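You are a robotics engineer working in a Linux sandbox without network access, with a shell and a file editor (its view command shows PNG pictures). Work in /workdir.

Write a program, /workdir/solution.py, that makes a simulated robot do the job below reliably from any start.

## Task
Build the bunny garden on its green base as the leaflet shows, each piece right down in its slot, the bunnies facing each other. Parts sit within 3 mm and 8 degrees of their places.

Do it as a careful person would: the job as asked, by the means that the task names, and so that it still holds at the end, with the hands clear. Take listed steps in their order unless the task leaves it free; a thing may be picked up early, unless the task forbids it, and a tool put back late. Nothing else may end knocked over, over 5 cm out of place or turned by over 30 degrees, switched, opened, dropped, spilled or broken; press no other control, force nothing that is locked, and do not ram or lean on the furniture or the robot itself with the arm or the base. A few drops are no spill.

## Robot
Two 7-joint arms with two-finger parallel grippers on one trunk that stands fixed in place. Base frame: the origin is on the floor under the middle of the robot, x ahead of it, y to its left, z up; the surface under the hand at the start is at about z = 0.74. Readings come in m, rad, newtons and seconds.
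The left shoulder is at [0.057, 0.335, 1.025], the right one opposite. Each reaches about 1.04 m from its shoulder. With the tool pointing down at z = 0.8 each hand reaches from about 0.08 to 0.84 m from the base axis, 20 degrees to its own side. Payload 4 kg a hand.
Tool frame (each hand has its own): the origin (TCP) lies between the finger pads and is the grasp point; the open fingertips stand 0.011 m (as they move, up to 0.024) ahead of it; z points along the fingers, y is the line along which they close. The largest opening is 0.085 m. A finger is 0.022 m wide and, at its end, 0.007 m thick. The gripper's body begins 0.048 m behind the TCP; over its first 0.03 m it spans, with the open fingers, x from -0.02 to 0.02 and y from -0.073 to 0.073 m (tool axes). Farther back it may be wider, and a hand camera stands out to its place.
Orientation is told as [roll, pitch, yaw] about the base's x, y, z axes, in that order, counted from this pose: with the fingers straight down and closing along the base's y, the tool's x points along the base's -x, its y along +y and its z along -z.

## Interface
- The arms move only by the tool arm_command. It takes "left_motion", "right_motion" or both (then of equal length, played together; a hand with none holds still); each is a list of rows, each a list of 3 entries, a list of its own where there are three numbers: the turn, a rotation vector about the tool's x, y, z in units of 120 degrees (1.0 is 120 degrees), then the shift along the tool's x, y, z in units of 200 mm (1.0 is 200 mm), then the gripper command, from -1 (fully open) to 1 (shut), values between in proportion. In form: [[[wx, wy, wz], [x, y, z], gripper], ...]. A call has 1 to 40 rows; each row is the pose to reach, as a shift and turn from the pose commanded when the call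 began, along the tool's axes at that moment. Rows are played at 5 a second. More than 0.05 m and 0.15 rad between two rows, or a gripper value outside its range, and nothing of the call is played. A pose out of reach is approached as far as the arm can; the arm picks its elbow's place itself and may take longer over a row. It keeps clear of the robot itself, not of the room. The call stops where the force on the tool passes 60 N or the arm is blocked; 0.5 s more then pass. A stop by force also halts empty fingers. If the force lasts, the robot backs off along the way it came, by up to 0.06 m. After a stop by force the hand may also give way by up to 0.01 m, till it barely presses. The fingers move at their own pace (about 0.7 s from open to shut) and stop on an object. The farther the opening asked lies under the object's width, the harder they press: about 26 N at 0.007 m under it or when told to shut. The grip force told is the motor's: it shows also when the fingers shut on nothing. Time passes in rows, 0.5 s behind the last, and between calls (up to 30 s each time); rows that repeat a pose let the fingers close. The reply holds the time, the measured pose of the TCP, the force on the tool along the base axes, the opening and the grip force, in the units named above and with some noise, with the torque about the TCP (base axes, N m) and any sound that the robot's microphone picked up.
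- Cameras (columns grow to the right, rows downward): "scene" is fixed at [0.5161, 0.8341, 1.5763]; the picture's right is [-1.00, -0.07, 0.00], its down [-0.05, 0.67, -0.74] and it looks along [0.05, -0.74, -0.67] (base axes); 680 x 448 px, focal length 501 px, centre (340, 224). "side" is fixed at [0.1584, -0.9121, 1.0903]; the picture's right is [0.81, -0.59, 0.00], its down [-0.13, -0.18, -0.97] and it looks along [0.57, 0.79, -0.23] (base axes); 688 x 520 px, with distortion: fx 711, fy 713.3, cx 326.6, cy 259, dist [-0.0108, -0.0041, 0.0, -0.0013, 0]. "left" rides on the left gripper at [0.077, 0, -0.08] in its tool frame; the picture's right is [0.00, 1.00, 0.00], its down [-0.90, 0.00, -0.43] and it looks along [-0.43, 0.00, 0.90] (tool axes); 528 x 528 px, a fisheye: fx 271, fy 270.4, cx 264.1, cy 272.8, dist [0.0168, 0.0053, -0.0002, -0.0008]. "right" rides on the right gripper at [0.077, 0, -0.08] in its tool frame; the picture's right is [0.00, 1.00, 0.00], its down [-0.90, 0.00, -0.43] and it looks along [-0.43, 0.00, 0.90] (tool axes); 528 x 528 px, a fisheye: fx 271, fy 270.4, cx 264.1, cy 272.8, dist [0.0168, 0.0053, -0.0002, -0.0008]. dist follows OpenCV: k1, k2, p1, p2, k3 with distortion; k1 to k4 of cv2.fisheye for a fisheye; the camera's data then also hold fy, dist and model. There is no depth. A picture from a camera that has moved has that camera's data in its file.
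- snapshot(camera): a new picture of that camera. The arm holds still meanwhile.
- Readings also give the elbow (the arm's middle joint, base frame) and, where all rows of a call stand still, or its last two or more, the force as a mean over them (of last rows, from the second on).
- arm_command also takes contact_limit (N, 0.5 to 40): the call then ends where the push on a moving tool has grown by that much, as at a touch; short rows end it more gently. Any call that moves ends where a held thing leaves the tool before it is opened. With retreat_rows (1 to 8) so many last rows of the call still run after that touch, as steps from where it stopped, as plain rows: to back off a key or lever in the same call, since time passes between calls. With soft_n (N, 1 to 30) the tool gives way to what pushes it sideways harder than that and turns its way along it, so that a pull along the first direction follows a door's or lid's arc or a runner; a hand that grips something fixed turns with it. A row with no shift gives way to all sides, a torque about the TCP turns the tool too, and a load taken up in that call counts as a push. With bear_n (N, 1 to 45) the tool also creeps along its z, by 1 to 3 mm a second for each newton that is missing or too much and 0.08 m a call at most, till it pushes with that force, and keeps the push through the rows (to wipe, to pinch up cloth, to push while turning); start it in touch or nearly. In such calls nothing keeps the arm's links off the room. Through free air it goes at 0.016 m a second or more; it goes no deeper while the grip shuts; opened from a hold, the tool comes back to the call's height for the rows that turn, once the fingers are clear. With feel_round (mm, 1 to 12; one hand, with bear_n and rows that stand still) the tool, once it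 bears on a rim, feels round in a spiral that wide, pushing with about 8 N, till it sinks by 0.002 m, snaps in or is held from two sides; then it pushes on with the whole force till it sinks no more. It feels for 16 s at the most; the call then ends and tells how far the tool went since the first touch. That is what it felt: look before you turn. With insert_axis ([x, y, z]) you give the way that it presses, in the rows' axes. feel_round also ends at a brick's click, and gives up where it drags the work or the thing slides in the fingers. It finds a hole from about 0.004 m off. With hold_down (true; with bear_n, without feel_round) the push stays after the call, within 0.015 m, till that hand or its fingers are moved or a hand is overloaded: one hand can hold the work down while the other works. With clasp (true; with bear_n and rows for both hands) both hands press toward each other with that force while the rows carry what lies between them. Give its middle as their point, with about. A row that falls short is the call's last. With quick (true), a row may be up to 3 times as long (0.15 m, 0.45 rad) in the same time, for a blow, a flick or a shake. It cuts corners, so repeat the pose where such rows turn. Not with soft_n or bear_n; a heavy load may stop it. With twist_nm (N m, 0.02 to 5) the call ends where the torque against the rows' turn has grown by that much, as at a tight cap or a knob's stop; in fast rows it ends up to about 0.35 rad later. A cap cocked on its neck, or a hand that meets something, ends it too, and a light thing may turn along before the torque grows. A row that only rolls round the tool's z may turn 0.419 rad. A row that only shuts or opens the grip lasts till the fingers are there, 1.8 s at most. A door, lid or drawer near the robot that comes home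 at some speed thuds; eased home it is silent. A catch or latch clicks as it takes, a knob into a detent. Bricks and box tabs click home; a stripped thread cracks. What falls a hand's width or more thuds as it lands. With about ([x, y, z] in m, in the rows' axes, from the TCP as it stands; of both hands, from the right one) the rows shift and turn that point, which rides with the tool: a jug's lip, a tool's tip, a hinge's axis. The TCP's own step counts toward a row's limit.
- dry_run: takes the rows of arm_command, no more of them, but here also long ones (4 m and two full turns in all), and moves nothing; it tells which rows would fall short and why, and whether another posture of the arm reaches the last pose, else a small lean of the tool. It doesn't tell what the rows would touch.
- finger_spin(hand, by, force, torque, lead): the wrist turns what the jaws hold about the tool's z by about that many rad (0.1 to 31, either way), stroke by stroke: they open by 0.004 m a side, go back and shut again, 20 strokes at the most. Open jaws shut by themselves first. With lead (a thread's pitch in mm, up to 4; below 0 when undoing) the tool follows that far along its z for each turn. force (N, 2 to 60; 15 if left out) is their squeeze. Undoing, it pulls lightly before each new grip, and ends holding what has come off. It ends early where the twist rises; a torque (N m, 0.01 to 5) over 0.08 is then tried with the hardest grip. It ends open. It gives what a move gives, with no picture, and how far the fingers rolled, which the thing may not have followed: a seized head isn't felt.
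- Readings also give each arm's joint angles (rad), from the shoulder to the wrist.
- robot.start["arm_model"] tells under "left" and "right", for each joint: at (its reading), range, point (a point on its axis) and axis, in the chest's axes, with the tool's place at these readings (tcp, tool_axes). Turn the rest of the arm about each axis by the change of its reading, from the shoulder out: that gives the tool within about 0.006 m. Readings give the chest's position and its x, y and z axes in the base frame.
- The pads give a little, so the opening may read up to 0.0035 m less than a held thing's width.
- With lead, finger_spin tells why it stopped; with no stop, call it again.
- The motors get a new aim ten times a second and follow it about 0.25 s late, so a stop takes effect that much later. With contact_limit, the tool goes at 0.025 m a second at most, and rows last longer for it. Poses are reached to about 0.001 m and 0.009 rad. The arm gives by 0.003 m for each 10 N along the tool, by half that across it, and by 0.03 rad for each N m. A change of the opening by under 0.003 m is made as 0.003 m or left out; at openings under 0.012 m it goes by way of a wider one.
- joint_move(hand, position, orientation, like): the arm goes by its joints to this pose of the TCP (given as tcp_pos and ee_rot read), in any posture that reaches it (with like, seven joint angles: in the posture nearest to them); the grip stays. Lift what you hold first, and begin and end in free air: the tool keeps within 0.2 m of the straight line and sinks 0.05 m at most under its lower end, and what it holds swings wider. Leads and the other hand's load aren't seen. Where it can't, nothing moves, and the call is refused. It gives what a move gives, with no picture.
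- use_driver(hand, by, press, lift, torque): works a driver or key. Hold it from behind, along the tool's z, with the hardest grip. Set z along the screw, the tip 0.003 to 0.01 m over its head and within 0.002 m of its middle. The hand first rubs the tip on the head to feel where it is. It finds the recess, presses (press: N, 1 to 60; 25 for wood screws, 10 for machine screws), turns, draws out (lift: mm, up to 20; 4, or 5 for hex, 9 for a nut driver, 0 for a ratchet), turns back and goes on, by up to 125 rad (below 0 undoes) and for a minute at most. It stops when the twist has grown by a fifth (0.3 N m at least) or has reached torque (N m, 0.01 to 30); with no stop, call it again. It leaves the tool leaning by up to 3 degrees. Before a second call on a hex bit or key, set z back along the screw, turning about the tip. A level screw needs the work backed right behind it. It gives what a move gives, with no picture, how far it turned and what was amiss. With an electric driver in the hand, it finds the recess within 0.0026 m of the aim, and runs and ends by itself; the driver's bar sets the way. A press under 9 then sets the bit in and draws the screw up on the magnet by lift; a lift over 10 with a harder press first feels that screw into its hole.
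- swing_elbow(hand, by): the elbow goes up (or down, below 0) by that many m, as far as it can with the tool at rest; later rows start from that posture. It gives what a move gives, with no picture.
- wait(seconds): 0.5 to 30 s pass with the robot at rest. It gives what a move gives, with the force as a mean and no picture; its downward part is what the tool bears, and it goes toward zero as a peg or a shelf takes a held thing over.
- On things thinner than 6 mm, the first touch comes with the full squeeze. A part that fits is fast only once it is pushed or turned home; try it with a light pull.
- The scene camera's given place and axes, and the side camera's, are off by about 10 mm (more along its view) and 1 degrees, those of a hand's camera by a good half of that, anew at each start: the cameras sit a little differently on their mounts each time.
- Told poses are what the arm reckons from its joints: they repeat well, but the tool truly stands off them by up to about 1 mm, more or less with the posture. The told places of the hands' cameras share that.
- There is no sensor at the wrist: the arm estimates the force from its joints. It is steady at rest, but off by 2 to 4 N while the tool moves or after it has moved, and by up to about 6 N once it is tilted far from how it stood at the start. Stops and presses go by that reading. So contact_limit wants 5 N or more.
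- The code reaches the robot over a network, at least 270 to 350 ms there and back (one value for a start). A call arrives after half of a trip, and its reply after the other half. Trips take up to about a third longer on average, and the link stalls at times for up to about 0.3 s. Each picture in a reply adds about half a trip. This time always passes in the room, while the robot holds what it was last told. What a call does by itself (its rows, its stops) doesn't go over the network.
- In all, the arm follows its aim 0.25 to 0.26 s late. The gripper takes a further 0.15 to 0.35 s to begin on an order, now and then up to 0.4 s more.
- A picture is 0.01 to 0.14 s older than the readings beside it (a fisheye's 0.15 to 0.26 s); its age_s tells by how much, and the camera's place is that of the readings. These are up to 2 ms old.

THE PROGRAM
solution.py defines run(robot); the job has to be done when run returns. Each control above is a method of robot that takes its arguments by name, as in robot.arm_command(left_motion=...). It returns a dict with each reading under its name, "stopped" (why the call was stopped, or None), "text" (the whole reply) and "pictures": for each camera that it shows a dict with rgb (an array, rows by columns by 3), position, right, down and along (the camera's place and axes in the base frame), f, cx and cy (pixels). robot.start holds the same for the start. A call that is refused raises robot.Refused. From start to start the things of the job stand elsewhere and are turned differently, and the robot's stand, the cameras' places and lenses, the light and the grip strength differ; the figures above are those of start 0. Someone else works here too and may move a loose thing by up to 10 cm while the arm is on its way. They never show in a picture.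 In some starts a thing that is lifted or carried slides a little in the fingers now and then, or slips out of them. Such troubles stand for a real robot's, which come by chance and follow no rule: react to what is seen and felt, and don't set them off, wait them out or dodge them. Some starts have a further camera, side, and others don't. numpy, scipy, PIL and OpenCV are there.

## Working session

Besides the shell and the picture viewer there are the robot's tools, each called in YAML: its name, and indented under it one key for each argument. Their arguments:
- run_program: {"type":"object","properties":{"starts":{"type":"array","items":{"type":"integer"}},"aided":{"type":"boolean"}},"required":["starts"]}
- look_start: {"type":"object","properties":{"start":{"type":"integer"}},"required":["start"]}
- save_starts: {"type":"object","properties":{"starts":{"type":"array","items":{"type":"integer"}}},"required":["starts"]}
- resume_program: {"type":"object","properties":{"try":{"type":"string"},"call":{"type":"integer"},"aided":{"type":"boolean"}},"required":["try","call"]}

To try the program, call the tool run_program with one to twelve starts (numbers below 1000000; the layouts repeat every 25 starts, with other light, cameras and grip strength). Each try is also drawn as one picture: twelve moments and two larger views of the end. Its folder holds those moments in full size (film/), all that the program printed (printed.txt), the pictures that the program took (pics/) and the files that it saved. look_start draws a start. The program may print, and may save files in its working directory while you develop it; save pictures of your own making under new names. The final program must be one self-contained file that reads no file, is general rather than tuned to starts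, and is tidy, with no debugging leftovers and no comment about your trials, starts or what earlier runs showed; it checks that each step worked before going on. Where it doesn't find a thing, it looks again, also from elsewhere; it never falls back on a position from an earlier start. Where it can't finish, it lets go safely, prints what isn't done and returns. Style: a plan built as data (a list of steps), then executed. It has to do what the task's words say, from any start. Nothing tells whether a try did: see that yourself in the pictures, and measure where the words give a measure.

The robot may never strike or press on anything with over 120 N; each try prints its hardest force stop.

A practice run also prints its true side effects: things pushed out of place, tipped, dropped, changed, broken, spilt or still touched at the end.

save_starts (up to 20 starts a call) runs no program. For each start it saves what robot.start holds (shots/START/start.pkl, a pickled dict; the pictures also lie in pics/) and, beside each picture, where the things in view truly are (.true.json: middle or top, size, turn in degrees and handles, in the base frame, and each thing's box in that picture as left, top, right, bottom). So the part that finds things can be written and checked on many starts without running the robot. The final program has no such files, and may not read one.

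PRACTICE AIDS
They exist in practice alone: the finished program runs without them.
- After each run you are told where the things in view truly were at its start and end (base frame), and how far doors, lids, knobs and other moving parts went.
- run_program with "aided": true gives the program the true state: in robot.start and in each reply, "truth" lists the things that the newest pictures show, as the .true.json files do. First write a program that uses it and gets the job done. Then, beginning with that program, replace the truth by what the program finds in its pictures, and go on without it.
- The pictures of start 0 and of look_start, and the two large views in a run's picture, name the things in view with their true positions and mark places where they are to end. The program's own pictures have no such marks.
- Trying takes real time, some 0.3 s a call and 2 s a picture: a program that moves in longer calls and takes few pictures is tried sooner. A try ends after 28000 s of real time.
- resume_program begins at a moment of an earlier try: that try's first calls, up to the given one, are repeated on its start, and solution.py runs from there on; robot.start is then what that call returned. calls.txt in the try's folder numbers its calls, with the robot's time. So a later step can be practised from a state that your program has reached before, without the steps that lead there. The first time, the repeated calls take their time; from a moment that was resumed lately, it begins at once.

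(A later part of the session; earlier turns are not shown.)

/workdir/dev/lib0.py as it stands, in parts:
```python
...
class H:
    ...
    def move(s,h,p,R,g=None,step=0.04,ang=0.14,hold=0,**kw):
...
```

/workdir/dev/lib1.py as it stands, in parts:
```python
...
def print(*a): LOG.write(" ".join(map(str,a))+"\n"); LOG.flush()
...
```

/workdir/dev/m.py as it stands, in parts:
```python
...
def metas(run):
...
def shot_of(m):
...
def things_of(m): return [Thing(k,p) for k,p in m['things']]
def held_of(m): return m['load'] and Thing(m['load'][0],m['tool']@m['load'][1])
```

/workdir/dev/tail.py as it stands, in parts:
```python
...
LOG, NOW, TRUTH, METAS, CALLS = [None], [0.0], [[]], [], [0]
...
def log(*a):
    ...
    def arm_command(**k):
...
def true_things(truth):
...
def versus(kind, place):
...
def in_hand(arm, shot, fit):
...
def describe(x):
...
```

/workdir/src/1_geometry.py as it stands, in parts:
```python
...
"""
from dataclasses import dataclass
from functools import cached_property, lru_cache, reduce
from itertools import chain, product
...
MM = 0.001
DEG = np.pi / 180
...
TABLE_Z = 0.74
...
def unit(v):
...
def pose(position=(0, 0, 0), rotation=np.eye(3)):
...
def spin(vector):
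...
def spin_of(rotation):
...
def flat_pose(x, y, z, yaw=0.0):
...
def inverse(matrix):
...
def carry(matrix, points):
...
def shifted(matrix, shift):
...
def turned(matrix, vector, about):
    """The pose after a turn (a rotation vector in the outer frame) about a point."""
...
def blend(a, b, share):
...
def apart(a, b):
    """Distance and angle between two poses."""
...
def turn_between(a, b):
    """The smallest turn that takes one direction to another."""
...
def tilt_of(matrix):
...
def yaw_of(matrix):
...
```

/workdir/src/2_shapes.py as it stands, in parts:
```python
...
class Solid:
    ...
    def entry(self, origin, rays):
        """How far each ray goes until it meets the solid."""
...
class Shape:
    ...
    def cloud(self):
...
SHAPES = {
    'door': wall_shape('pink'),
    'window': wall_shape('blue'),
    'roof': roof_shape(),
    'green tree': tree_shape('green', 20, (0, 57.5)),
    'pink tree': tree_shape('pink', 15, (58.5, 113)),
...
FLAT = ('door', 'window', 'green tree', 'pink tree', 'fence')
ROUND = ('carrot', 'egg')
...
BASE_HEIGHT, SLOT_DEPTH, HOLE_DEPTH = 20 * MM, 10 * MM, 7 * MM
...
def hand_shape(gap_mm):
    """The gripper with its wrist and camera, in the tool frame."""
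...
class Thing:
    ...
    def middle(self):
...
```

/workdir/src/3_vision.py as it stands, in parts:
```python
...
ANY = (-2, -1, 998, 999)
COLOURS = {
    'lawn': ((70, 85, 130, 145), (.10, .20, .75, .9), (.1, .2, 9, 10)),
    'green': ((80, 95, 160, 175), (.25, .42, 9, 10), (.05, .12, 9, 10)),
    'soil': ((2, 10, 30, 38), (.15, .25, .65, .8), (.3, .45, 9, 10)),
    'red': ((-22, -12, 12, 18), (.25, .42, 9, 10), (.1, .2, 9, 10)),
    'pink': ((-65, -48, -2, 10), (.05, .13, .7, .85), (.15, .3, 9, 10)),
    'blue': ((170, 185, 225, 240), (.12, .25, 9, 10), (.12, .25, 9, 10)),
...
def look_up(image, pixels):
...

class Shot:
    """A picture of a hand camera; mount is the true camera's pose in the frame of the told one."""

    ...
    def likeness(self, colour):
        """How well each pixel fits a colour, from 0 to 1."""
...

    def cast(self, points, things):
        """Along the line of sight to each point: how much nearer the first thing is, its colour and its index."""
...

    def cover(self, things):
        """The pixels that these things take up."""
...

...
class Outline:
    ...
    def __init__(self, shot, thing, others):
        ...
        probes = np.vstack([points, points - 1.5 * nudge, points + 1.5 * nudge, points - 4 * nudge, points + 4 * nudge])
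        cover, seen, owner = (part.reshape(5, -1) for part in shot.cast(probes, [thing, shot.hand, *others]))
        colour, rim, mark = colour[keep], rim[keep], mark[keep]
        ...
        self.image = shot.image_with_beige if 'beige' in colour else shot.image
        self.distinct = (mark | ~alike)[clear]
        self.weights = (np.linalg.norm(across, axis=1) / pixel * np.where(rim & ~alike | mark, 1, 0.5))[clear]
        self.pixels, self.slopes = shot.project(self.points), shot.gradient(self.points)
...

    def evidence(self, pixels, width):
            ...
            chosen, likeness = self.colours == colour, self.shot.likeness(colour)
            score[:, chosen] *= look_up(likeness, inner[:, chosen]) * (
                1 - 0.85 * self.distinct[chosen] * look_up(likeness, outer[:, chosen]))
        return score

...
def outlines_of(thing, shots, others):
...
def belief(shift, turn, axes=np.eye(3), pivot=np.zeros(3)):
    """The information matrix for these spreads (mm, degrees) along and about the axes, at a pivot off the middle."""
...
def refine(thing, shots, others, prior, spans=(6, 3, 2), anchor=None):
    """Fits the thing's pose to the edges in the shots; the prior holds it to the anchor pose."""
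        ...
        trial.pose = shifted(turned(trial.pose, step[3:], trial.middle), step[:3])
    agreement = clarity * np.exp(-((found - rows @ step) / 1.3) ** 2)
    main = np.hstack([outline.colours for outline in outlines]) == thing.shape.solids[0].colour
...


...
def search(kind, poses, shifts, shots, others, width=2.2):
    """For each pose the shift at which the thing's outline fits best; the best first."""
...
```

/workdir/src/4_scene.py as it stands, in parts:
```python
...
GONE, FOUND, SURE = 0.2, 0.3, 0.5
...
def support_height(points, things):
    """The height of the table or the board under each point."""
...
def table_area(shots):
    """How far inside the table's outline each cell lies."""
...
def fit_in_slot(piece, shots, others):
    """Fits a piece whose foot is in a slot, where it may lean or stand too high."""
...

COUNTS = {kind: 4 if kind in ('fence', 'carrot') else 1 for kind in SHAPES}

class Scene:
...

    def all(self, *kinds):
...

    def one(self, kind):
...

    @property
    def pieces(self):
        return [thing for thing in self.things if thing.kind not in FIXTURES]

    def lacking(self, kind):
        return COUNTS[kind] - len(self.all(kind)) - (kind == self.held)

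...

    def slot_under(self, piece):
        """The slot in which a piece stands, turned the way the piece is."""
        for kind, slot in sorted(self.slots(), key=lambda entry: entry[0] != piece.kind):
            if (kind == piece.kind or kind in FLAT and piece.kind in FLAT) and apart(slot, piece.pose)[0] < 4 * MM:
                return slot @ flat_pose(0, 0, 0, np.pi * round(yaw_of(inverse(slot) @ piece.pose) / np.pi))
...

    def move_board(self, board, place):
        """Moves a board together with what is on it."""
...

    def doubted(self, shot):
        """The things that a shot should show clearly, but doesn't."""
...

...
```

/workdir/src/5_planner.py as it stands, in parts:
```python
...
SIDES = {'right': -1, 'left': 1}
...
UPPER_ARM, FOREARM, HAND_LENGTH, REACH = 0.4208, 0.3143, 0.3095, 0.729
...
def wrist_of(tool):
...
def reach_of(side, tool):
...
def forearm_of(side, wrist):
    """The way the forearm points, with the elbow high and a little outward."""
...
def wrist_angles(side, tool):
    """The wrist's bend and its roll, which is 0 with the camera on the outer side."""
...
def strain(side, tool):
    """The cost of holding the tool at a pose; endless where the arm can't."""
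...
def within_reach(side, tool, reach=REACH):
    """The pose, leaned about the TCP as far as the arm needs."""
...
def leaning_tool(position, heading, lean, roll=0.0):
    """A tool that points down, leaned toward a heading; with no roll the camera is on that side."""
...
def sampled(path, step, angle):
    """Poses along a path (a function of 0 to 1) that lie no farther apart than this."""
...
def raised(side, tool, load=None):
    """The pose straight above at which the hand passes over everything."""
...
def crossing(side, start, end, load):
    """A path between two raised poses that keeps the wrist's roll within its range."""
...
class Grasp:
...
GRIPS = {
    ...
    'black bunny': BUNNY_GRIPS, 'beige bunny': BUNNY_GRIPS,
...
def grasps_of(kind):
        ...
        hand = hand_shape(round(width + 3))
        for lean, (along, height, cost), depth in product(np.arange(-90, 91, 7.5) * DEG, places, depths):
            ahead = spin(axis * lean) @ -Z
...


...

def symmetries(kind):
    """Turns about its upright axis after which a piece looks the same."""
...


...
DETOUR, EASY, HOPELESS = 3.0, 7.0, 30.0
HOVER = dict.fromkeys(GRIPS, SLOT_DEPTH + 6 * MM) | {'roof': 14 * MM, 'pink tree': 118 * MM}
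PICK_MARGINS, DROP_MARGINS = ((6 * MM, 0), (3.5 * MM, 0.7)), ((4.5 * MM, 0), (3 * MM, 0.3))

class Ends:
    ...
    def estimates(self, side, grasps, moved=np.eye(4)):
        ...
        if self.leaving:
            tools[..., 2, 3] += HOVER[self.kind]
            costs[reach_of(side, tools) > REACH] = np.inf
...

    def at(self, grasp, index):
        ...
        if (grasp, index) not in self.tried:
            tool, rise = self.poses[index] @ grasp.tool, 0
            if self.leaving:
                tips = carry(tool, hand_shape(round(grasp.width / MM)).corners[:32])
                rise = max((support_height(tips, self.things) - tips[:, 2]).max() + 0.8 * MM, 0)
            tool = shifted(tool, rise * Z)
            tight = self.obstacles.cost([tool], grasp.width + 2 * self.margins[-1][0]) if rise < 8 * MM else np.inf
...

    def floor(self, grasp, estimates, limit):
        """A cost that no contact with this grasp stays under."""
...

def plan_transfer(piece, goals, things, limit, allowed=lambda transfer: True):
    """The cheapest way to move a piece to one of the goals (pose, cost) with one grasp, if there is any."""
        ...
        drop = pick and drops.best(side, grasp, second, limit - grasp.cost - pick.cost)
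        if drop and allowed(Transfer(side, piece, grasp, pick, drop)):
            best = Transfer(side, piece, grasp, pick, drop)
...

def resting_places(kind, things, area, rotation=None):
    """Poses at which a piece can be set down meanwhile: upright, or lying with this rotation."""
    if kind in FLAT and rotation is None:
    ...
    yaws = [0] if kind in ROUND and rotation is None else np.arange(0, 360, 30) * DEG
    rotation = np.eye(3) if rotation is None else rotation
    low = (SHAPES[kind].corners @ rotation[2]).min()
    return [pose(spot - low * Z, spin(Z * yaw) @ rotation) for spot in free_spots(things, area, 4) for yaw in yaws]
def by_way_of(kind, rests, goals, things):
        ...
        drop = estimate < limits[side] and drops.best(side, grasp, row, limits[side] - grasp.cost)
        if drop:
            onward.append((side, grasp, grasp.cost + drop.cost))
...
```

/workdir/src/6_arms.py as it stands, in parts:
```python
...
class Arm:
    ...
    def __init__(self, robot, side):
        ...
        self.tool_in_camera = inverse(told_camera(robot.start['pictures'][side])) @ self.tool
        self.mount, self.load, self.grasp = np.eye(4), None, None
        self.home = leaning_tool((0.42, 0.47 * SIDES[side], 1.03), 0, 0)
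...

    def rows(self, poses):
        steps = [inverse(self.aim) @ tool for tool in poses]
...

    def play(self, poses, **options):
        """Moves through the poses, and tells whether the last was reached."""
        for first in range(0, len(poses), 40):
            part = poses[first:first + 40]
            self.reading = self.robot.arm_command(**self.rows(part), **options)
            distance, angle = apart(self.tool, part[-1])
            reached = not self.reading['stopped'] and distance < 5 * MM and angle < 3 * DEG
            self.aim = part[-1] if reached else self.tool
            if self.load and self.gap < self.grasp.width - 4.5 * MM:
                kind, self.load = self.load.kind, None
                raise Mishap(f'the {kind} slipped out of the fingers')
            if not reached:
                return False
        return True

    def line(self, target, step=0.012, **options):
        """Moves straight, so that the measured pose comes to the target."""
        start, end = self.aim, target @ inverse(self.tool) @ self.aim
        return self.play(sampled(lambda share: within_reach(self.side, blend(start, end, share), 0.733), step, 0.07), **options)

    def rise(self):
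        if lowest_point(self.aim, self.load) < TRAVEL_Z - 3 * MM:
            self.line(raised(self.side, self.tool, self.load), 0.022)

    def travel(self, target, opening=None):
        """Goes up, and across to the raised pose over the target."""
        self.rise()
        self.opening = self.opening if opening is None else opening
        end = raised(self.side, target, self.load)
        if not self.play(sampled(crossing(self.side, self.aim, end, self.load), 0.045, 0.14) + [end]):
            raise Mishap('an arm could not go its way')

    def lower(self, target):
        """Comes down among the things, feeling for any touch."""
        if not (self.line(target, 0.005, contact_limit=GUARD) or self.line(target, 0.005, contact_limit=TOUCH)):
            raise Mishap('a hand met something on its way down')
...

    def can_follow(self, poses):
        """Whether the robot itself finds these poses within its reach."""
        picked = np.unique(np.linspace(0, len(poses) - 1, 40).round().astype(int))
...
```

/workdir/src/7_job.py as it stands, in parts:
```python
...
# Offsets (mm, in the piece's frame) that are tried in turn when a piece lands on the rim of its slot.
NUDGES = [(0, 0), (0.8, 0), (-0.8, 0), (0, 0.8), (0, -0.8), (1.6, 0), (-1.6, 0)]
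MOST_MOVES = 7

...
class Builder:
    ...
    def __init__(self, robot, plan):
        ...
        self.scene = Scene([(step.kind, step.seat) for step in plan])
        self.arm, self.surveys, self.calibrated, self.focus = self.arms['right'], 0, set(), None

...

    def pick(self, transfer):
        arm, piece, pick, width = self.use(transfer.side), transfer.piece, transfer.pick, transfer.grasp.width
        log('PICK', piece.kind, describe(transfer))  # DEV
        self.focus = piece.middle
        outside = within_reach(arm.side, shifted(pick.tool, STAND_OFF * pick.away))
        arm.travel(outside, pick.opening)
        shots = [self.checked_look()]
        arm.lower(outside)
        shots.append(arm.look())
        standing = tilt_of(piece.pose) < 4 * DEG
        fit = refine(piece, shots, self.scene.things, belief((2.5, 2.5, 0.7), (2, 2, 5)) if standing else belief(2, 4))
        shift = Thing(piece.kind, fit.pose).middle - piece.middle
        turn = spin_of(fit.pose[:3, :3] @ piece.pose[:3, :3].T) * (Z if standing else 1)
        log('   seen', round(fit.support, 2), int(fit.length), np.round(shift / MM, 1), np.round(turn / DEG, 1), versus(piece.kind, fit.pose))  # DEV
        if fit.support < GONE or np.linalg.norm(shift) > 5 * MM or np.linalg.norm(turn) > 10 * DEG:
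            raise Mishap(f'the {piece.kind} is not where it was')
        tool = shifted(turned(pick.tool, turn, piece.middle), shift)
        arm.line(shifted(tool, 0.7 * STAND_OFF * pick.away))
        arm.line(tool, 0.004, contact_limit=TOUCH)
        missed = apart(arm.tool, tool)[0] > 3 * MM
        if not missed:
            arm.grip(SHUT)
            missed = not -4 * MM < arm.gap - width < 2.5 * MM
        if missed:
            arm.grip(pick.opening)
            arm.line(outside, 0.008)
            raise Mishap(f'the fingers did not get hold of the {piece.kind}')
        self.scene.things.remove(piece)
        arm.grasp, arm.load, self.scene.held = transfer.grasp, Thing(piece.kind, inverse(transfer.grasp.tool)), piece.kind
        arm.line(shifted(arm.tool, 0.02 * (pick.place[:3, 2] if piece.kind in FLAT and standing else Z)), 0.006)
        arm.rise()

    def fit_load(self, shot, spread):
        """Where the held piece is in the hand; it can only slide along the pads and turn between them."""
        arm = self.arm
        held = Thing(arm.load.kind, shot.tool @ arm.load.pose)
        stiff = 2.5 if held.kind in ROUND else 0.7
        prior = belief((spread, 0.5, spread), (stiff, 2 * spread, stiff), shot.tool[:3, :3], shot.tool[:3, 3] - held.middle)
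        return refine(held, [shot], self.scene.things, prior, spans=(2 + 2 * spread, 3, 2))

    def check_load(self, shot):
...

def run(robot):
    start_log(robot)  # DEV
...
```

View /workdir/view/a.png

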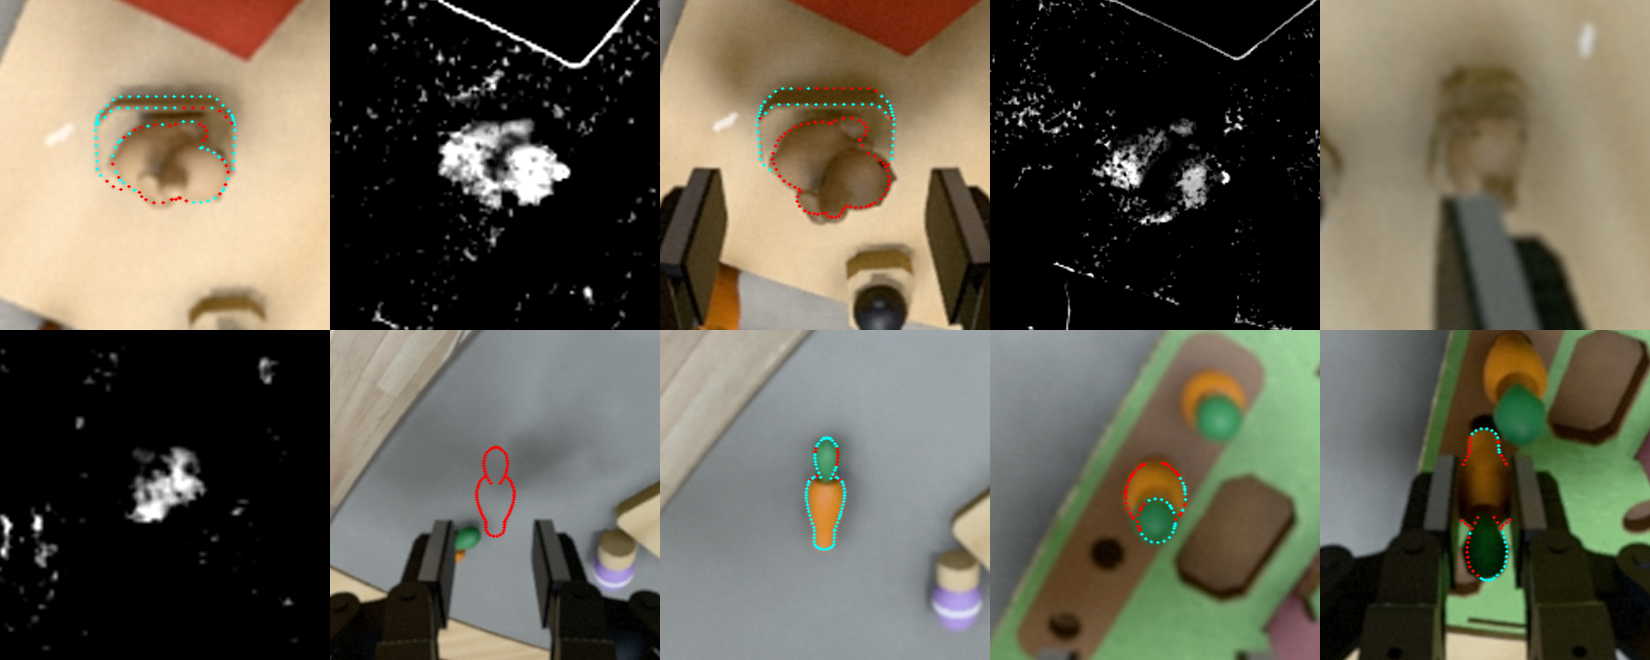

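```bash
cd /workdir && cat > dev/cols.py <<'EOF'
exec(open('/workdir/dev/m.py').read())
from collections import defaultdict
IN,OUT=defaultdict(list),defaultdict(list)
for run in sys.argv[1:]:
    M=metas(run); last=None
    for c,m in M.items():
        if not m['things'] or last is not None and apart(last,m['tool'])[0]<.01: continue
        last=m['tool']; tt=true_things(m['truth']); th=things_of(m); h=held_of(m); th+=[h] if h else []
        good=[t for t in th if t.kind=='egg' or any(k==t.kind and np.linalg.norm(p-t.middle)<.003 for k,p,_,_ in tt)]
        s=shot_of(m); hsv=cv2.cvtColor(s.image,cv2.COLOR_RGB2HSV)
        for t in good:
            if np.linalg.norm(t.middle-s.camera[:3,3])>.3: continue
            f=refine(t,[s],th,belief(1,1),spans=(3,)); u=Thing(t.kind,f.pose)
            for o in outlines_of(u,[s],[x for x in th if x is not t]):
                for sign,D in ((-1,IN),(1,OUT)):
                    px=o.pixels+sign*2.2*o.normals; v=hsv[px[:,1].round().astype(int).clip(0,527),px[:,0].round().astype(int).clip(0,527)]
                    for col in np.unique(o.colours):
                        k=(o.colours==col)&(o.distinct|(sign<0)); lk=look_up(s.likeness(col),px)[k]
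                        D[col].append(np.c_[v[k],lk])
pickle.dump((dict(IN),dict(OUT)),open('/tmp/cols.pkl','wb'))
for col in IN:
    a=np.vstack(IN[col]); b=np.vstack(OUT[col]); mid=np.mean(COLOURS[col][0]) if COLOURS[col][0]!=ANY else 180
    a[:,0]=(a[:,0]-mid+180)%360+mid-180
    q=[3,10,50,90,97]
    print('%-7s n%6d in %.2f out %.2f H'%(col,len(a),a[:,3].mean(),b[:,3].mean()),np.percentile(a[:,0],q).round(),'S',np.percentile(a[:,1],q).round(2),'V',np.percentile(a[:,2],q).round(2))
EOF
time python3 dev/cols.py 009_start3 009_start4 010_start5
```

```text
lawn    n117612 in 0.98 out 0.04 H [ 89.  95. 102. 105. 107.] S [0.26 0.29 0.34 0.41 0.49] V [0.57 0.77 1.09 1.31 1.41]
soil    n  9069 in 0.96 out 0.33 H [20. 21. 23. 26. 28.] S [0.32 0.34 0.4  0.55 0.72] V [0.43 0.59 0.92 1.09 1.17]
pink    n 47171 in 0.79 out 0.02 H [-32. -28. -12.  11.  25.] S [0.15 0.17 0.26 0.38 0.48] V [0.45 0.62 1.07 1.49 1.63]
blue    n 13479 in 0.93 out 0.01 H [179. 191. 209. 213. 214.] S [0.19 0.28 0.37 0.49 0.56] V [0.42 0.57 1.23 1.51 1.61]
green   n 34826 in 0.88 out 0.02 H [ 72.  91. 120. 138. 139.] S [0.34 0.4  0.57 0.75 0.88] V [0.31 0.41 0.7  1.09 1.21]
white   n 60669 in 0.94 out 0.11 H [ 11.  26. 107. 286. 339.] S [0.01 0.01 0.03 0.19 0.32] V [0.38 0.68 1.19 1.46 1.64]
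orange  n 23106 in 0.88 out 0.05 H [26. 27. 29. 38. 83.] S [0.49 0.66 0.87 0.95 0.97] V [0.45 0.58 0.91 1.28 1.43]
wood    n 17222 in 0.86 out 0.10 H [29. 34. 37. 68. 90.] S [0.23 0.27 0.36 0.58 0.68] V [0.35 0.47 0.86 1.31 1.43]
red     n  9832 in 0.81 out 0.05 H [ 3.  5.  8. 20. 51.] S [0.27 0.44 0.68 0.81 0.87] V [0.52 0.67 1.07 1.33 1.45]
beige   n  2706 in 0.71 out 0.11 H [30. 31. 32. 33. 34.] S [0.32 0.33 0.37 0.51 0.62] V [0.63 0.8  1.13 1.41 1.49]
black   n 11861 in 0.99 out 0.42 H [ 11.  23. 108. 252. 338.] S [0.04 0.07 0.32 0.8  0.93] V [0.01 0.02 0.07 0.27 0.39]
purple  n  3071 in 0.90 out 0.06 H [260. 263. 268. 290. 331.] S [0.09 0.17 0.37 0.43 0.53] V [0.5  0.68 1.06 1.53 1.65]
real	0m39.507s
user	0m39.263s
sys	0m1.112s
```

```bash
cd /workdir && python3 - <<'EOF'
def sub(f, a, b, n=1):
    s=open(f).read(); assert s.count(a)>=1, (f,a[:60]); open(f,'w').write(s.replace(a,b,n))
f='src/3_vision.py'
s=open(f).read()
a=s.index("    def cast(self, points, things):"); b=s.index("    def cover(self, things):")
s=s[:a]+'''    def move(self, correction):
        self.camera, self.tool = correction @ self.camera, correction @ self.tool
        self.hand.pose = self.tool

'''+s[b:]
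s=s.replace('''class Shot:''','''def cast(origin, points, things):
    """Along the line of sight to each point: how much nearer the first thing is, its colour and its index."""
    rays = unit(points - origin)
    nearest, colours, owners = np.full(len(rays), 9.0), np.full(len(rays), 'table', 'U6'), np.full(len(rays), -1)
    for index, thing in enumerate(things):
        offset = thing.middle - origin
        near = np.flatnonzero(rays @ offset > np.sqrt(max(offset @ offset - thing.shape.radius ** 2, 0)))
        local = carry(inverse(thing.pose), origin), rays[near] @ thing.pose[:3, :3]
        for solid in thing.shape.solids if len(near) else ():
            distance = solid.entry(*local)
            first = distance < nearest[near]
            hit = near[first]
            nearest[hit], colours[hit], owners[hit] = distance[first], solid.colour, index
    return np.linalg.norm(points - origin, axis=1) - nearest, colours, owners


class Shot:''')
s=s.replace("in shot.cast(probes, [thing, shot.hand, *others]))","in cast(shot.camera[:3, 3], probes, [thing, shot.hand, *others]))")
s=s.replace("""        self.distinct = (mark | ~alike)[clear]
""","""        self.distinct, self.leeway = (mark | ~alike)[clear], np.hypot(1.1, 0.8 * MM / pixel[clear])
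""")
s=s.replace("""            score[:, chosen] *= look_up(likeness, inner[:, chosen]) * (
                1 - 0.85 * self.distinct[chosen] * look_up(likeness, outer[:, chosen]))
""","""            inside = look_up(likeness, inner[:, chosen])
            if colour == 'beige':
                inside = np.maximum(inside, 0.6 * look_up(self.shot.likeness('wood'), inner[:, chosen]))
            score[:, chosen] *= inside * (1 - 0.85 * self.distinct[chosen] * look_up(likeness, outer[:, chosen]))
""")
s=s.replace("np.exp(-((found - rows @ step) / 1.3) ** 2)","np.exp(-((found - rows @ step) / np.hstack([outline.leeway for outline in outlines])) ** 2)")
s=s.replace("'green': ((80, 95, 160, 175)","'green': ((68, 90, 160, 175)").replace("'red': ((-22, -12, 12, 18)","'red': ((-22, -12, 14, 22)").replace("'pink': ((-65, -48, -2, 10)","'pink': ((-65, -48, 3, 18)")
open(f,'w').write(s)

f='src/4_scene.py'
sub(f,'''    def doubted(self, shot):''','''    def align(self, board, shots, hiders):
        """Refits a board, and sets each shot right by it; tells whether the shots show it."""
        others, level = self.things + hiders, flat_pose(*board.pose[:2, 3], TABLE_Z, yaw_of(board.pose))
        fit = refine(board, shots, others, belief((3, 3, 0.3), (0.1, 0.1, 1.5)), spans=(7, 4), anchor=level)
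        log('   board', round(fit.support, 2), int(fit.length), np.round((fit.pose - board.pose)[:3, 3] / MM, 1))  # DEV
        if fit.support < GONE:
            return False
        self.move_board(board, fit.pose)
        for shot in shots:
            fit = refine(board, [shot], others, belief(0.8, 0.15, pivot=shot.camera[:3, 3] - board.middle), spans=(4, 2))
            log('     shot', round(fit.support, 2), int(fit.length), np.round((fit.pose - board.pose)[:3, 3] / MM, 1))  # DEV
            shot.move(board.pose @ inverse(fit.pose))
        return True

    def doubted(self, shot):''')
sub(f,'''COUNTS = {''','''def fit_in_hand(load, shots, things):
    """Fits a piece that the first shot's hand holds; it can only have slid along the pads and turned between them."""
    tool, others = shots[0].tool, things + [shots[0].hand]
    held, tcp, (x, y, z) = Thing(load.kind, tool @ load.pose), tool[:3, 3], tool[:3, :3].T
    stiff = 2.5 if load.kind in ROUND else 0.7
    prior = belief((2.5, 0.5, 2.5), (stiff, 4, stiff), tool[:3, :3], tcp - held.middle)
    best = refine(held, shots, others, prior, spans=(5, 3, 2))
    if best.support < 0.7:
        shifts = np.array([a * x + b * z for a, b in product(np.arange(-12, 12.1, 1.5) * MM, repeat=2)])
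        starts = [turned(held.pose, y * angle * DEG, tcp) for angle in range(-40, 41, 4)]
        fits = [refine(Thing(load.kind, start), shots, others, prior, spans=(4, 3, 2))
                for _, start in search(load.kind, starts, shifts, shots, others)[:3]]
        best = max([best, *fits], key=lambda fit: fit.support + 0.06 * (fit is best))
    return best


COUNTS = {''')

f='src/5_planner.py'
sub(f,'''def symmetries(kind):''','''def fingers_rise(tool, width, things):
    """How much higher a tool has to stay so that its fingertips don't touch down."""
    tips = carry(tool, hand_shape(round(width / MM)).corners[:32])
    return max((support_height(tips, things) - tips[:, 2]).max() + 0.8 * MM, 0)


def symmetries(kind):''')
sub(f,'''            tool, rise = self.poses[index] @ grasp.tool, 0
            if self.leaving:
                tips = carry(tool, hand_shape(round(grasp.width / MM)).corners[:32])
                rise = max((support_height(tips, self.things) - tips[:, 2]).max() + 0.8 * MM, 0)
''','''            tool = self.poses[index] @ grasp.tool
            rise = fingers_rise(tool, grasp.width, self.things) if self.leaving else 0
''')
sub(f,"HOVER = dict.fromkeys(GRIPS, SLOT_DEPTH + 6 * MM) | {'roof': 14 * MM, 'pink tree': 118 * MM}\n",
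"""# The heights over its seat at which a piece enters a narrow place, and the pieces that it rides on.
GATES = dict.fromkeys(GRIPS, (SLOT_DEPTH,)) | {'roof': (8.5 * MM,), 'pink tree': (113 * MM, 57.5 * MM, SLOT_DEPTH)}
RIDES_ON = {'roof': ('door', 'window'), 'pink tree': ('green tree',)}
""")
sub(f,"tools[..., 2, 3] += HOVER[self.kind]","tools[..., 2, 3] += GATES[self.kind][0] + 6 * MM")
sub(f,", limit, allowed=lambda transfer: True):",", limit):")
sub(f,"if drop and allowed(Transfer(side, piece, grasp, pick, drop)):","if drop:")
sub(f,"np.arange(-90, 91, 7.5) * DEG, places","np.arange(-120, 121, 7.5) * DEG, places")
sub(f,'''def resting_places(kind, things, area, rotation=None):
    """Poses at which a piece can be set down meanwhile: upright, or lying with this rotation."""''','''def settled(kind, rotation):
    """The nearest rotation at which a piece rests on a level top."""
    shape = SHAPES[kind]
    faces = ConvexHull(shape.corners - shape.cloud.mean(0)).equations
    face = faces[np.argmax(faces[:, 3] - (faces[:, :3] @ rotation[2] > -0.8))]
    return spin(turn_between(rotation @ face[:3], -Z)) @ rotation


def resting_places(kind, things, area, rotation=None):
    """Poses at which a piece can be set down meanwhile: upright, or lying much as with this rotation."""''')
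sub(f,"    rotation = np.eye(3) if rotation is None else rotation\n","    rotation = np.eye(3) if rotation is None else settled(kind, rotation)\n")
open(f,'a').write('''


# ---------------------------------------------------------------- a second view

CAMERA, BEST_SIGHT = np.array([0.077, 0, -0.08]), unit(np.array([-0.27, 0, 1]))


def skeleton(side, tool):
    """Points along an arm from its elbow to its hand."""
    wrist = wrist_of(tool)
    return np.vstack([np.linspace(wrist - FOREARM * forearm_of(side, wrist), wrist, 7), np.linspace(wrist, carry(tool, -0.1 * Z), 5)])


def viewpoint(side, start, worker, tools, held, things):
    """The pose from which a free hand best sees, across the fingers, a piece that the worker's tool holds."""
    heading_range = np.arange(-30, 151, 15) * DEG * -SIDES[side]
    options = []
    for heading, distance, lean, roll in product(heading_range, (0.17, 0.22, 0.28), (15, 30, 45), range(-120, 181, 60)):
        position = held.middle - distance * np.array([np.cos(heading), np.sin(heading), 0])
        view = raised(side, leaning_tool(position, heading, lean * DEG, roll * DEG))
        sight = held.middle - carry(view, CAMERA)
        aside = np.arccos(unit(sight) @ view[:3, :3] @ BEST_SIGHT)
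        options.append((0.5 * strain(side, view) + 8 * aside ** 2 + 12 * np.linalg.norm(sight)
                        - 6 * abs(unit(sight) @ tools[0][:3, 1]), view))
    hand, obstacles, best, least = hand_shape(85), Obstacles(things), None, np.inf
    busy = cKDTree(np.vstack([skeleton(worker, tool) for tool in tools]))
    points = carry(held.pose, held.shape.cloud[::len(held.shape.cloud) // 60])
    for cost, view in sorted(options, key=lambda option: option[0]):
        if cost >= least:
            break
        path = [crossing(side, start, view, None)(share) for share in (0.6, 0.8, 1)]
        if all(busy.query(skeleton(side, step))[0].min() > 0.17
               and all(hand.nearest(carry(inverse(tool) @ step, hand.wires), 0.04) > 0.03 for tool in tools) for step in path):
            cost += obstacles.cost(path, 0.085) + 6 * np.mean(cast(carry(view, CAMERA), points, things)[0] > 0)
            best, least = (view, cost) if cost < least else (best, least)
    return best
''')

f='src/6_arms.py'
s=open(f).read()
a=s.index("    def play(self"); b=s.index("    def rise(self")
s=s[:a]+'''    def play(self, poses, **options):
        """Moves through the poses, and tells whether the last was reached."""
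        for first in range(0, len(poses), 40):
            part = poses[first:first + 40]
            self.reading = self.robot.arm_command(**self.rows(part), **options)
            distance, angle = apart(self.tool, part[-1])
            reached = not self.reading['stopped'] and distance < 5 * MM and angle < 3 * DEG
            self.aim = part[-1] if reached else self.tool
            if self.load and self.gap < 1.5 * MM:
                kind, self.load = self.load.kind, None
                raise Mishap(f'the {kind} slipped out of the fingers')
            if not reached:
                return False
        return True

    def aim_for(self, target):
        """The pose to command so that the measured pose comes to the target."""
        return target @ inverse(self.tool) @ self.aim

    def line(self, target, step=0.012, **options):
        start, end = self.aim, self.aim_for(target)
        return self.play(sampled(lambda share: within_reach(self.side, blend(start, end, share), 0.733), step, 0.07), **options)

    def settle(self, target, points):
        """Comes to a near pose from above, anew till these points in the tool frame stand where they should."""
        for _ in range(4):
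            end = self.aim_for(target)
            above = turned(shifted(end, 3 * MM * Z), DEG * Z, end[:3, 3])
            self.play(sampled(partial(blend, self.aim, above), 0.008, 0.07) + [end, end])
            errors = carry(self.tool, points) - carry(target, points)
            log('     settle', np.round(np.abs(errors).max(0) / MM, 1))  # DEV
            if np.hypot(errors[:, 0], errors[:, 1]).max() < 0.65 * MM:
                break

'''+s[b:]
s=s[:s.index("\n    def can_follow")]
s=s.replace("self.mount, self.load, self.grasp = np.eye(4), None, None","self.mount, self.load, self.width = np.eye(4), None, 0.0")
s=s.replace('''    def rows(self, poses):''','''    @property
    def grasp(self):
        return Grasp(inverse(self.load.pose), self.width, 0)

    def rows(self, poses):''')
open(f,'w').write(s)
sub('src/1_geometry.py',"lru_cache, reduce","lru_cache, partial, reduce")

f='src/7_job.py'
s=open(f).read()
a=s.index("    def pick(self"); b=s.index("def run(robot)")
s=s[:a]+'''    def pick(self, transfer):
        arm, piece, pick, width = self.use(transfer.side), transfer.piece, transfer.pick, transfer.grasp.width
        log('PICK', piece.kind, describe(transfer))  # DEV
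        self.focus = piece.middle
        outside = within_reach(arm.side, shifted(pick.tool, STAND_OFF * pick.away))
        arm.travel(outside, pick.opening)
        self.checked_look()
        arm.lower(outside)
        standing = tilt_of(piece.pose) < 4 * DEG
        prior = belief((1.5, 1.5, 0.5), (1, 1, 1 if piece.kind in FLAT else 4)) if standing else belief((2, 2, 0.7), (2, 2, 4))
        fit = refine(piece, [arm.look()], self.scene.things, prior)
        shift = Thing(piece.kind, fit.pose).middle - piece.middle
        turn = spin_of(fit.pose[:3, :3] @ piece.pose[:3, :3].T) * (Z if standing else 1)
        log('   seen', round(fit.support, 2), int(fit.length), np.round(shift / MM, 1), np.round(turn / DEG, 1), versus(piece.kind, fit.pose))  # DEV
        if fit.support < GONE and fit.length > 60 or np.linalg.norm(shift) > 5 * MM or np.linalg.norm(turn) > 10 * DEG:
            raise Mishap(f'the {piece.kind} is not where it was')
        tool = shifted(turned(pick.tool, turn, piece.middle), shift)
        arm.line(shifted(tool, 0.7 * STAND_OFF * pick.away))
        arm.line(tool, 0.003, contact_limit=TOUCH)
        missed = apart(arm.tool, tool)[0] > 3 * MM
        if not missed:
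            arm.grip(SHUT)
            missed = not -4 * MM < arm.gap - width < 2.5 * MM
        log('   grip', round(arm.gap / MM, 1), np.round((arm.tool - tool)[:3, 3] / MM, 1))  # DEV
        if missed:
            arm.grip(pick.opening)
            arm.line(outside, 0.008)
            raise Mishap(f'the fingers did not get hold of the {piece.kind}')
        self.scene.things.remove(piece)
        arm.load, arm.width, self.scene.held = Thing(piece.kind, inverse(transfer.grasp.tool)), width, piece.kind
        arm.line(shifted(arm.tool, 0.02 * (pick.place[:3, 2] if piece.kind in FLAT and standing else Z)), 0.006)
        arm.rise()

    def call_helper(self, tool, held):
        """Brings the free hand to where it sees a piece that the other holds with this pose of its tool."""
        helper = self.helper
        helper.park()
        view = viewpoint(helper.side, helper.aim, self.arm.side, [tool, self.arm.tool], held, self.scene.things)
        log('   view', view is not None and (np.round(view[:3, 3] - held.middle, 2), np.round(wrist_angles(helper.side, view), 1), round(np.arccos(-view[2, 2]) / DEG)))  # DEV
        if view is not None:
            with suppress(Mishap):
                helper.travel(view, OPEN)

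    def both_looks(self, board):
        """A picture from each hand, set right by the board."""
        arm, shots = self.arm, [self.arm.look(), self.helper.look()]
        hiders = [shots[0].hand] + ([Thing(arm.load.kind, shots[0].tool @ arm.load.pose)] if arm.load else [])
        if board and not self.scene.align(board, shots, hiders):
            raise Mishap(f'the {board.kind} is not where it was')
        return shots

    def see_load(self, shots):
        """The held piece's pose in the tool frame; the arm notes how it has slid."""
        arm = self.arm
        fit = fit_in_hand(arm.load, shots, self.scene.things)
        log('   held', round(fit.support, 2), int(fit.length), in_hand(arm, shots[0], fit), versus(arm.load.kind, fit.pose))  # DEV
        if fit.support < GONE:
            raise Mishap(f'the {arm.load.kind} cannot be made out in the fingers')
        seen = inverse(shots[0].tool) @ fit.pose
        change = seen @ inverse(arm.load.pose)
        arm.load.pose = pose(change[:3, 3] * (X + Z), spin(spin_of(change[:3, :3]) * Y)) @ arm.load.pose
        return seen

    def guide_offset(self, kind, shots, hiders):
        """How far the tops of the pieces on which this kind rides stand off their places."""
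        offsets = []
        for guide in self.scene.all(*RIDES_ON[kind]):
            slot, fit = self.scene.slot_under(guide), fit_in_slot(guide, shots, self.scene.things + hiders)
            log('   guide', guide.kind, round(fit.support, 2), int(fit.length), slot is not None and np.round((inverse(slot) @ fit.pose)[:3, 3] / MM, 1), round(tilt_of(fit.pose) / DEG, 1))  # DEV
            if slot is None or fit.length > 100 and (fit.support < GONE or apart(slot, fit.pose)[1] > 6 * DEG):
                raise Mishap(f'the {guide.kind} does not stand as it should')
            offsets.append((fit.pose - slot)[:3] @ (0, 0, 1.7 * guide.shape.middle[2], 1) * (X + Y))
        return np.mean(offsets, axis=0)

    def insert(self, place, board):
        """Lowers the piece through each gate over a slot, lined up by sight; false if it needs a new plan."""
        arm, kind, planned = self.arm, self.arm.load.kind, self.arm.load.pose
        slot, corners = inverse(board.pose) @ place, SHAPES[kind].corners
        gates = GATES[kind] if board.kind == 'base' else (HOLE_DEPTH,)
        foot = np.array([(0, y, 0) for y in (-0.02, 0.02)]) if kind == 'roof' else corners[corners[:, 2] < 2 * MM]
        tries = dict.fromkeys(gates, 0)
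        while max(tries.values()) < len(NUDGES):
            shots = self.both_looks(board)
            load, place = self.see_load(shots), board.pose @ slot
            held, up = Thing(kind, shots[0].tool @ load), place[:3, 2]
            heights = carry(inverse(place) @ held.pose, foot)[:, 2] - foot[:, 2]
            tool = place @ inverse(load)
            rise = fingers_rise(tool, arm.width, self.scene.things)
            log('   at', np.round((inverse(place) @ held.pose)[:3, 3] / MM, 1), np.round(spin_of(place[:3, :3].T @ held.pose[:3, :3]) / DEG, 1), 'h %.1f..%.1f rise %.1f' % (heights.min() / MM, heights.max() / MM, rise / MM))  # DEV
            if heights.max() < min(rise + 3 * MM, gates[-1] - 1.2 * MM):
                return True
            if np.any(np.array(apart(inverse(planned), inverse(arm.load.pose))) > (4 * MM, 5 * DEG)):
                return False
            gate = next((gate for gate in gates if heights.max() > gate - 3 * MM), gates[-1])
            if kind == 'roof' or gate > SLOT_DEPTH:
                tool = shifted(tool, self.guide_offset(kind, shots, [held, shots[0].hand]))
            tool = arm.tool @ inverse(shots[0].tool) @ shifted(tool, place[:3, :2] @ NUDGES[tries[gate]] * MM)
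            tries[gate] += 1
            if heights.min() < gate + 2 * MM:
                arm.line(shifted(arm.tool, (gate + 4 * MM - heights.min()) * up), 0.004)
            arm.settle(shifted(tool, (gate + 3 * MM) * up), carry(load, foot))
            end = next((lower + 8 * MM for lower in gates if lower < gate), rise)
            if arm.line(shifted(tool, max(gate - 10 * MM, end) * up), 0.0013, contact_limit=TOUCH) and end < gate - 10 * MM:
                arm.line(shifted(tool, end * up), 0.003, contact_limit=TOUCH)
        raise Mishap(f'the {kind} does not go into its slot')

    def set_down(self, place):
        """Lowers the piece onto a level top; false if it needs a new plan."""
        arm, planned = self.arm, self.arm.grasp.tool
        self.see_load(self.both_looks(None))
        if np.any(np.array(apart(planned, arm.grasp.tool)) > (4 * MM, 5 * DEG)):
            return False
        tool = place @ arm.grasp.tool
        tool = shifted(tool, fingers_rise(tool, arm.width, self.scene.things) * Z)
        arm.line(shifted(tool, 5 * MM * Z), 0.006)
        arm.line(tool, 0.0013, contact_limit=TOUCH)
        return True

    def put(self, step, goals):
        arm, scene = self.arm, self.scene
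        for _ in range(5):
            drop = self.choose_drop(step, goals)
            log('DROP', step.name, describe(drop))  # DEV
            arm.rise()
            self.helper.park()
            arm.travel(drop.tool)
            piece = Thing(step.kind, drop.place)
            self.focus, slotted = piece.middle, scene.slot_under(piece) is not None
            board = min(scene.all('base', 'rack'), key=lambda board: apart(board.pose, drop.place)[0]) if slotted else None
            self.checked_look()
            hover = (GATES[step.kind][0] if slotted and board.kind == 'base' else SLOT_DEPTH) + 14 * MM
            tool = within_reach(arm.side, shifted(drop.place @ arm.grasp.tool, hover * drop.place[:3, 2]))
            self.call_helper(tool, Thing(step.kind, shifted(drop.place, hover / 2 * Z)))
            arm.lower(tool)
            if self.insert(drop.place, board) if slotted else self.set_down(drop.place):
                break
        else:
            raise Mishap(f'the {step.kind} keeps sliding in the fingers')
        piece.pose = arm.tool @ arm.load.pose
        piece.pose = scene.slot_under(piece, 0.011) if slotted else drop.place
        scene.things.append(piece)
        arm.load = scene.held = None
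        arm.grip(drop.opening)
        arm.line(shifted(arm.tool, STAND_OFF * drop.away), 0.007)
        arm.rise()
        shots = self.both_looks(board)
        fit = fit_in_slot(piece, shots, scene.things + [shots[0].hand])
        distance, angle = apart(fit.pose, piece.pose)
        log('   placed', round(fit.support, 2), int(fit.length), np.round((fit.pose - piece.pose)[:3, 3] / MM, 1), round(angle / DEG, 1), versus(piece.kind, fit.pose))  # DEV
        self.helper.park()
        if fit.support < FOUND or distance > 2.2 * MM or angle > 4.5 * DEG:
            raise Mishap(f'the {step.kind} may not stand as it should')
        piece.pose, self.focus = fit.pose, None

    def advance(self, step):
        """Brings a step's piece one move nearer to its seat."""
        goals = []
        try:
            if not self.arm.load:
                transfer, goals = self.choose_transfer(step)
                self.pick(transfer)
            self.put(step, goals)
            self.trusted = []
        except Mishap as mishap:
            print(f'{step.name}: {mishap}')
            log('MISHAP', step.name, mishap)  # DEV
            if self.scene.held and not self.arm.load:
                self.focus, self.scene.held = self.arm.tool[:3, 3], None
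            self.take_stock()

    def build(self):
        """Works through the steps, goes back to any that came undone, and gives those that are left."""
        self.take_stock()
        moves = dict.fromkeys(self.plan, 0)
        checked = False
        while True:
            step = next((step for step in self.plan if not self.seated(step)), None)
            if step and moves[step] < MOST_MOVES:
                moves[step] += 1
                self.advance(step)
                checked = False
            elif step or checked:
                return [step for step in self.plan if not self.seated(step)]
            else:
                self.focus, checked = self.scene.one('base').middle, True
                self.take_stock()

    def finish(self):
        for arm in self.arms.values():
            arm.park()


'''+s[b:]
s=s.replace("self.arm, self.surveys, self.calibrated, self.focus = self.arms['right'], 0, set(), None","""self.arm, self.surveys, self.calibrated = self.arms['right'], 0, set()
        self.focus, self.trusted = None, []

    @property
    def helper(self):
        return next(arm for arm in self.arms.values() if arm is not self.arm)""")
s=s.replace("NUDGES = [(0, 0), (0.8, 0),","NUDGES = [(0, 0), (0, 0), (0.8, 0),").replace("(1.6, 0), (-1.6, 0)]","(0, 0), (1.6, 0), (-1.6, 0), (0, 1.6), (0, -1.6)]").replace("MOST_MOVES = 7","MOST_MOVES = 5")
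open(f,'w').write(s)
sub('src/1_geometry.py',"from dataclasses","from contextlib import suppress\nfrom dataclasses")
sub('src/4_scene.py',"def slot_under(self, piece):","def slot_under(self, piece, within=4 * MM):")
sub('src/4_scene.py',"apart(slot, piece.pose)[0] < 4 * MM","apart(slot, piece.pose)[0] < within")
EOF
cat > /tmp/a.py <<'EOF'
exec(open('/workdir/dev/m.py').read())
LOG[0]=sys.stdout
class R: start=pickle.load(open('/workdir/shots/0/start.pkl','rb'))
M=metas('009_start4'); m=M[32]; b=Builder(R,make_plan()); b.scene.things=things_of(m)
b.scene.area=table_area([shot_of(M[c]) for c in M if c<31])
for st in b.plan:
  for k in range(4):
    t0=time.time(); tr,goals=b.choose_transfer(st); t1=time.time()
    o='left' if tr.side=='right' else 'right'; held=Thing(st.kind,shifted(tr.drop.place,.012*Z)); th=[t for t in b.scene.things if t is not tr.piece]
    v=viewpoint(o,b.arms[o].home,tr.side,[shifted(tr.drop.tool,.024*Z),raised(tr.side,tr.drop.tool,Thing(st.kind,inverse(tr.grasp.tool)))],held,th)
    s=held.middle-carry(v,CAMERA)
    print(st.name,describe(tr)[:60],'%.1fs %.1fs'%(t1-t0,time.time()-t1),np.round(-s,2),'face %.2f'%abs(unit(s)@tr.drop.tool[:3,1]),np.round(unit(s)@v[:3,:3],2),np.round(wrist_angles(o,v),1),round(reach_of(o,v),2)); tr.piece.pose=tr.drop.place
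    if b.seated(st): break
EOF
python3 /tmp/a.py
```

```text
door wall left cost 0.2 w6 tip [ 0.  0. 44.] lean 0 | pick 0.2 at [0.5 0.9s 0.2s [-0.28 -0.    0.1 ] face 0.94 [-0.42 -0.    0.91] [ 1.  -0.9] 0.44
window wall right cost 1.6 w6 tip [-22.   0.  22.] lean 45 | pick 0.5 at 2.8s 0.2s [-0.17 -0.    0.21] face 0.63 [-0.11  0.    0.99] [ 0.9 -2.2] 0.41
roof right cost 0.7 w12 tip [ 0. -4.  6.] lean 23 | pick 0.6 at [ 0.3s 0.2s [0.07 0.25 0.11] face 0.88 [-0.39  0.2   0.9 ] [ 1.3 -0.3] 0.65
green tree left cost 0.2 w6 tip [-5.  0. 86.] lean 30 | pick 0.0 at [0. 0.4s 0.1s [-0.28 -0.    0.09] face 0.95 [-0.46 -0.    0.89] [ 0.8 -0.9] 0.37
pink tree left cost 0.6 w6 tip [-22.   0.  65.] lean 15 | pick 0.0 at  0.4s 0.2s [-0.   -0.28  0.09] face 0.95 [-0.46  0.    0.89] [1.4 1.3] 0.67Traceback (most recent call last):
  File "/tmp/a.py", line 8, in <module>
    t0=time.time(); tr,goals=b.choose_transfer(st); t1=time.time()
                             ~~~~~~~~~~~~~~~~~^^^^
  File "/workdir/src/7_job.py", line 158, in choose_transfer
    raise Mishap(f'no way was found to take the {step.kind}')
Mishap: no way was found to take the egg
```

```bash
cd /workdir && cat > dev/ed.py <<'EOF'
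def sub(f, a, b, n=1):
    f='/workdir/src/'+[x for x in __import__('os').listdir('/workdir/src') if x.startswith(str(f))][0] if isinstance(f,int) else f
    s=open(f).read(); assert s.count(a)>=1, (f,a[:70]); open(f,'w').write(s.replace(a,b,n))
def between(f, a, b, new):
    f='/workdir/src/'+[x for x in __import__('os').listdir('/workdir/src') if x.startswith(str(f))][0] if isinstance(f,int) else f
    s=open(f).read(); i=s.index(a); j=s.index(b,i) if b else len(s); open(f,'w').write(s[:i]+new+s[j:])
EOF
python3 - <<'EOF'
exec(open('/workdir/dev/ed.py').read())
sub(5,"""                        - 6 * abs(unit(sight) @ tools[0][:3, 1]), view))""","""                        - 6 * abs(unit(sight * (X + Y)) @ tools[0][:3, 1]) + 20 * (unit(sight)[2] + 0.55) ** 2, view))""")
EOF
cat > /tmp/b.py <<'EOF'
exec(open('/workdir/dev/m.py').read())
M=metas('009_start4'); m=M[426]; th=things_of(m); area=table_area([shot_of(M[c]) for c in M if c<31])
base=[t for t in th if t.kind=='base'][0]; st=make_plan()[5]; piece=[t for t in th if t.kind==st.kind][0]; others=[t for t in th if t is not piece]
print(free_spots(others,area,4)); goals=[(base.pose@st.seat,0)]
t0=time.time(); up=by_way_of('egg',resting_places('egg',others,area),goals,others); print([(np.round(p[:3,3],2),round(c,1)) for p,c in up],time.time()-t0)
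rests=resting_places('egg',others,area,piece.pose[:3,:3]); print(tilt_of(rests[0])/DEG, rests[0][:3,3])
t0=time.time(); ly=by_way_of('egg',rests,goals+up,others); print([round(c,1) for p,c in ly],time.time()-t0)
G=grasps_of('egg'); E=Ends('egg',[(piece.pose,0)],others,False)
for side in SIDES:
    est=E.estimates(side,G); r=[(E.best(side,g,e,30),g) for g,e in zip(G,est)]; print(side,[(round(c.cost+g.cost,1),round(np.arccos(-g.tool[2,2])/DEG)) for c,g in r if c])
t0=time.time(); tr=plan_transfer(piece,ly,th,30); print(tr and describe(tr),time.time()-t0)
EOF
python3 /tmp/b.py
```

```text
[array([ 0.516, -0.092,  0.74 ]), array([0.508, 0.036, 0.74 ]), array([ 0.512, -0.364,  0.74 ]), array([ 0.464, -0.216,  0.74 ])]
[(array([ 0.52, -0.09,  0.74]), np.float64(4.3)), (array([0.51, 0.04, 0.74]), np.float64(4.3)), (array([ 0.51, -0.36,  0.74]), np.float64(4.9)), (array([ 0.46, -0.22,  0.74]), np.float64(4.3))] 3.3692145347595215
85.85960940638486 [ 0.516 -0.092  0.751]
[] 3.872880458831787
right [(np.float64(4.3), 120), (np.float64(3.9), 120), (np.float64(4.8), 120), (np.float64(4.3), 120), (np.float64(5.1), 120), (np.float64(4.7), 120), (np.float64(4.2), 112), (np.float64(3.9), 112), (np.float64(4.1), 112), (np.float64(3.7), 112), (np.float64(6.3), 112), (np.float64(5.8), 112), (np.float64(4.5), 112), (np.float64(4.2), 112), (np.float64(4.9), 112), (np.float64(4.5), 112), (np.float64(5.3), 105), (np.float64(3.8), 105), (np.float64(6.3), 105), (np.float64(4.3), 105), (np.float64(4.6), 105), (np.float64(7.9), 105), (np.float64(5.2), 98), (np.float64(7.8), 98), (np.float64(5.1), 98), (np.float64(5.2), 98), (np.float64(7.8), 98), (np.float64(5.1), 98), (np.float64(5.3), 105), (np.float64(6.3), 105), (np.float64(3.8), 105), (np.float64(4.3), 105), (np.float64(7.9), 105), (np.float64(4.6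), 105), (np.float64(3.9), 112), (np.float64(4.2), 112), (np.float64(3.7), 112), (np.float64(4.1), 112), (np.float64(4.2), 112), (np.float64(4.5), 112), (np.float64(4.5), 112), (np.float64(4.9), 112), (np.float64(5.8), 112), (np.float64(6.3), 112), (np.float64(3.9), 120), (np.float64(4.3), 120), (np.float64(4.3), 120), (np.float64(4.8), 120), (np.float64(4.7), 120), (np.float64(5.1), 120)]
left [(np.float64(8.9), 112), (np.float64(7.1), 98), (np.float64(7.5), 98), (np.float64(4.4), 98), (np.float64(4.3), 90), (np.float64(4.3), 90), (np.float64(7.1), 98), (np.float64(7.5), 98), (np.float64(4.4), 98), (np.float64(8.9), 112)]
None 3.0994415283203125e-06
```

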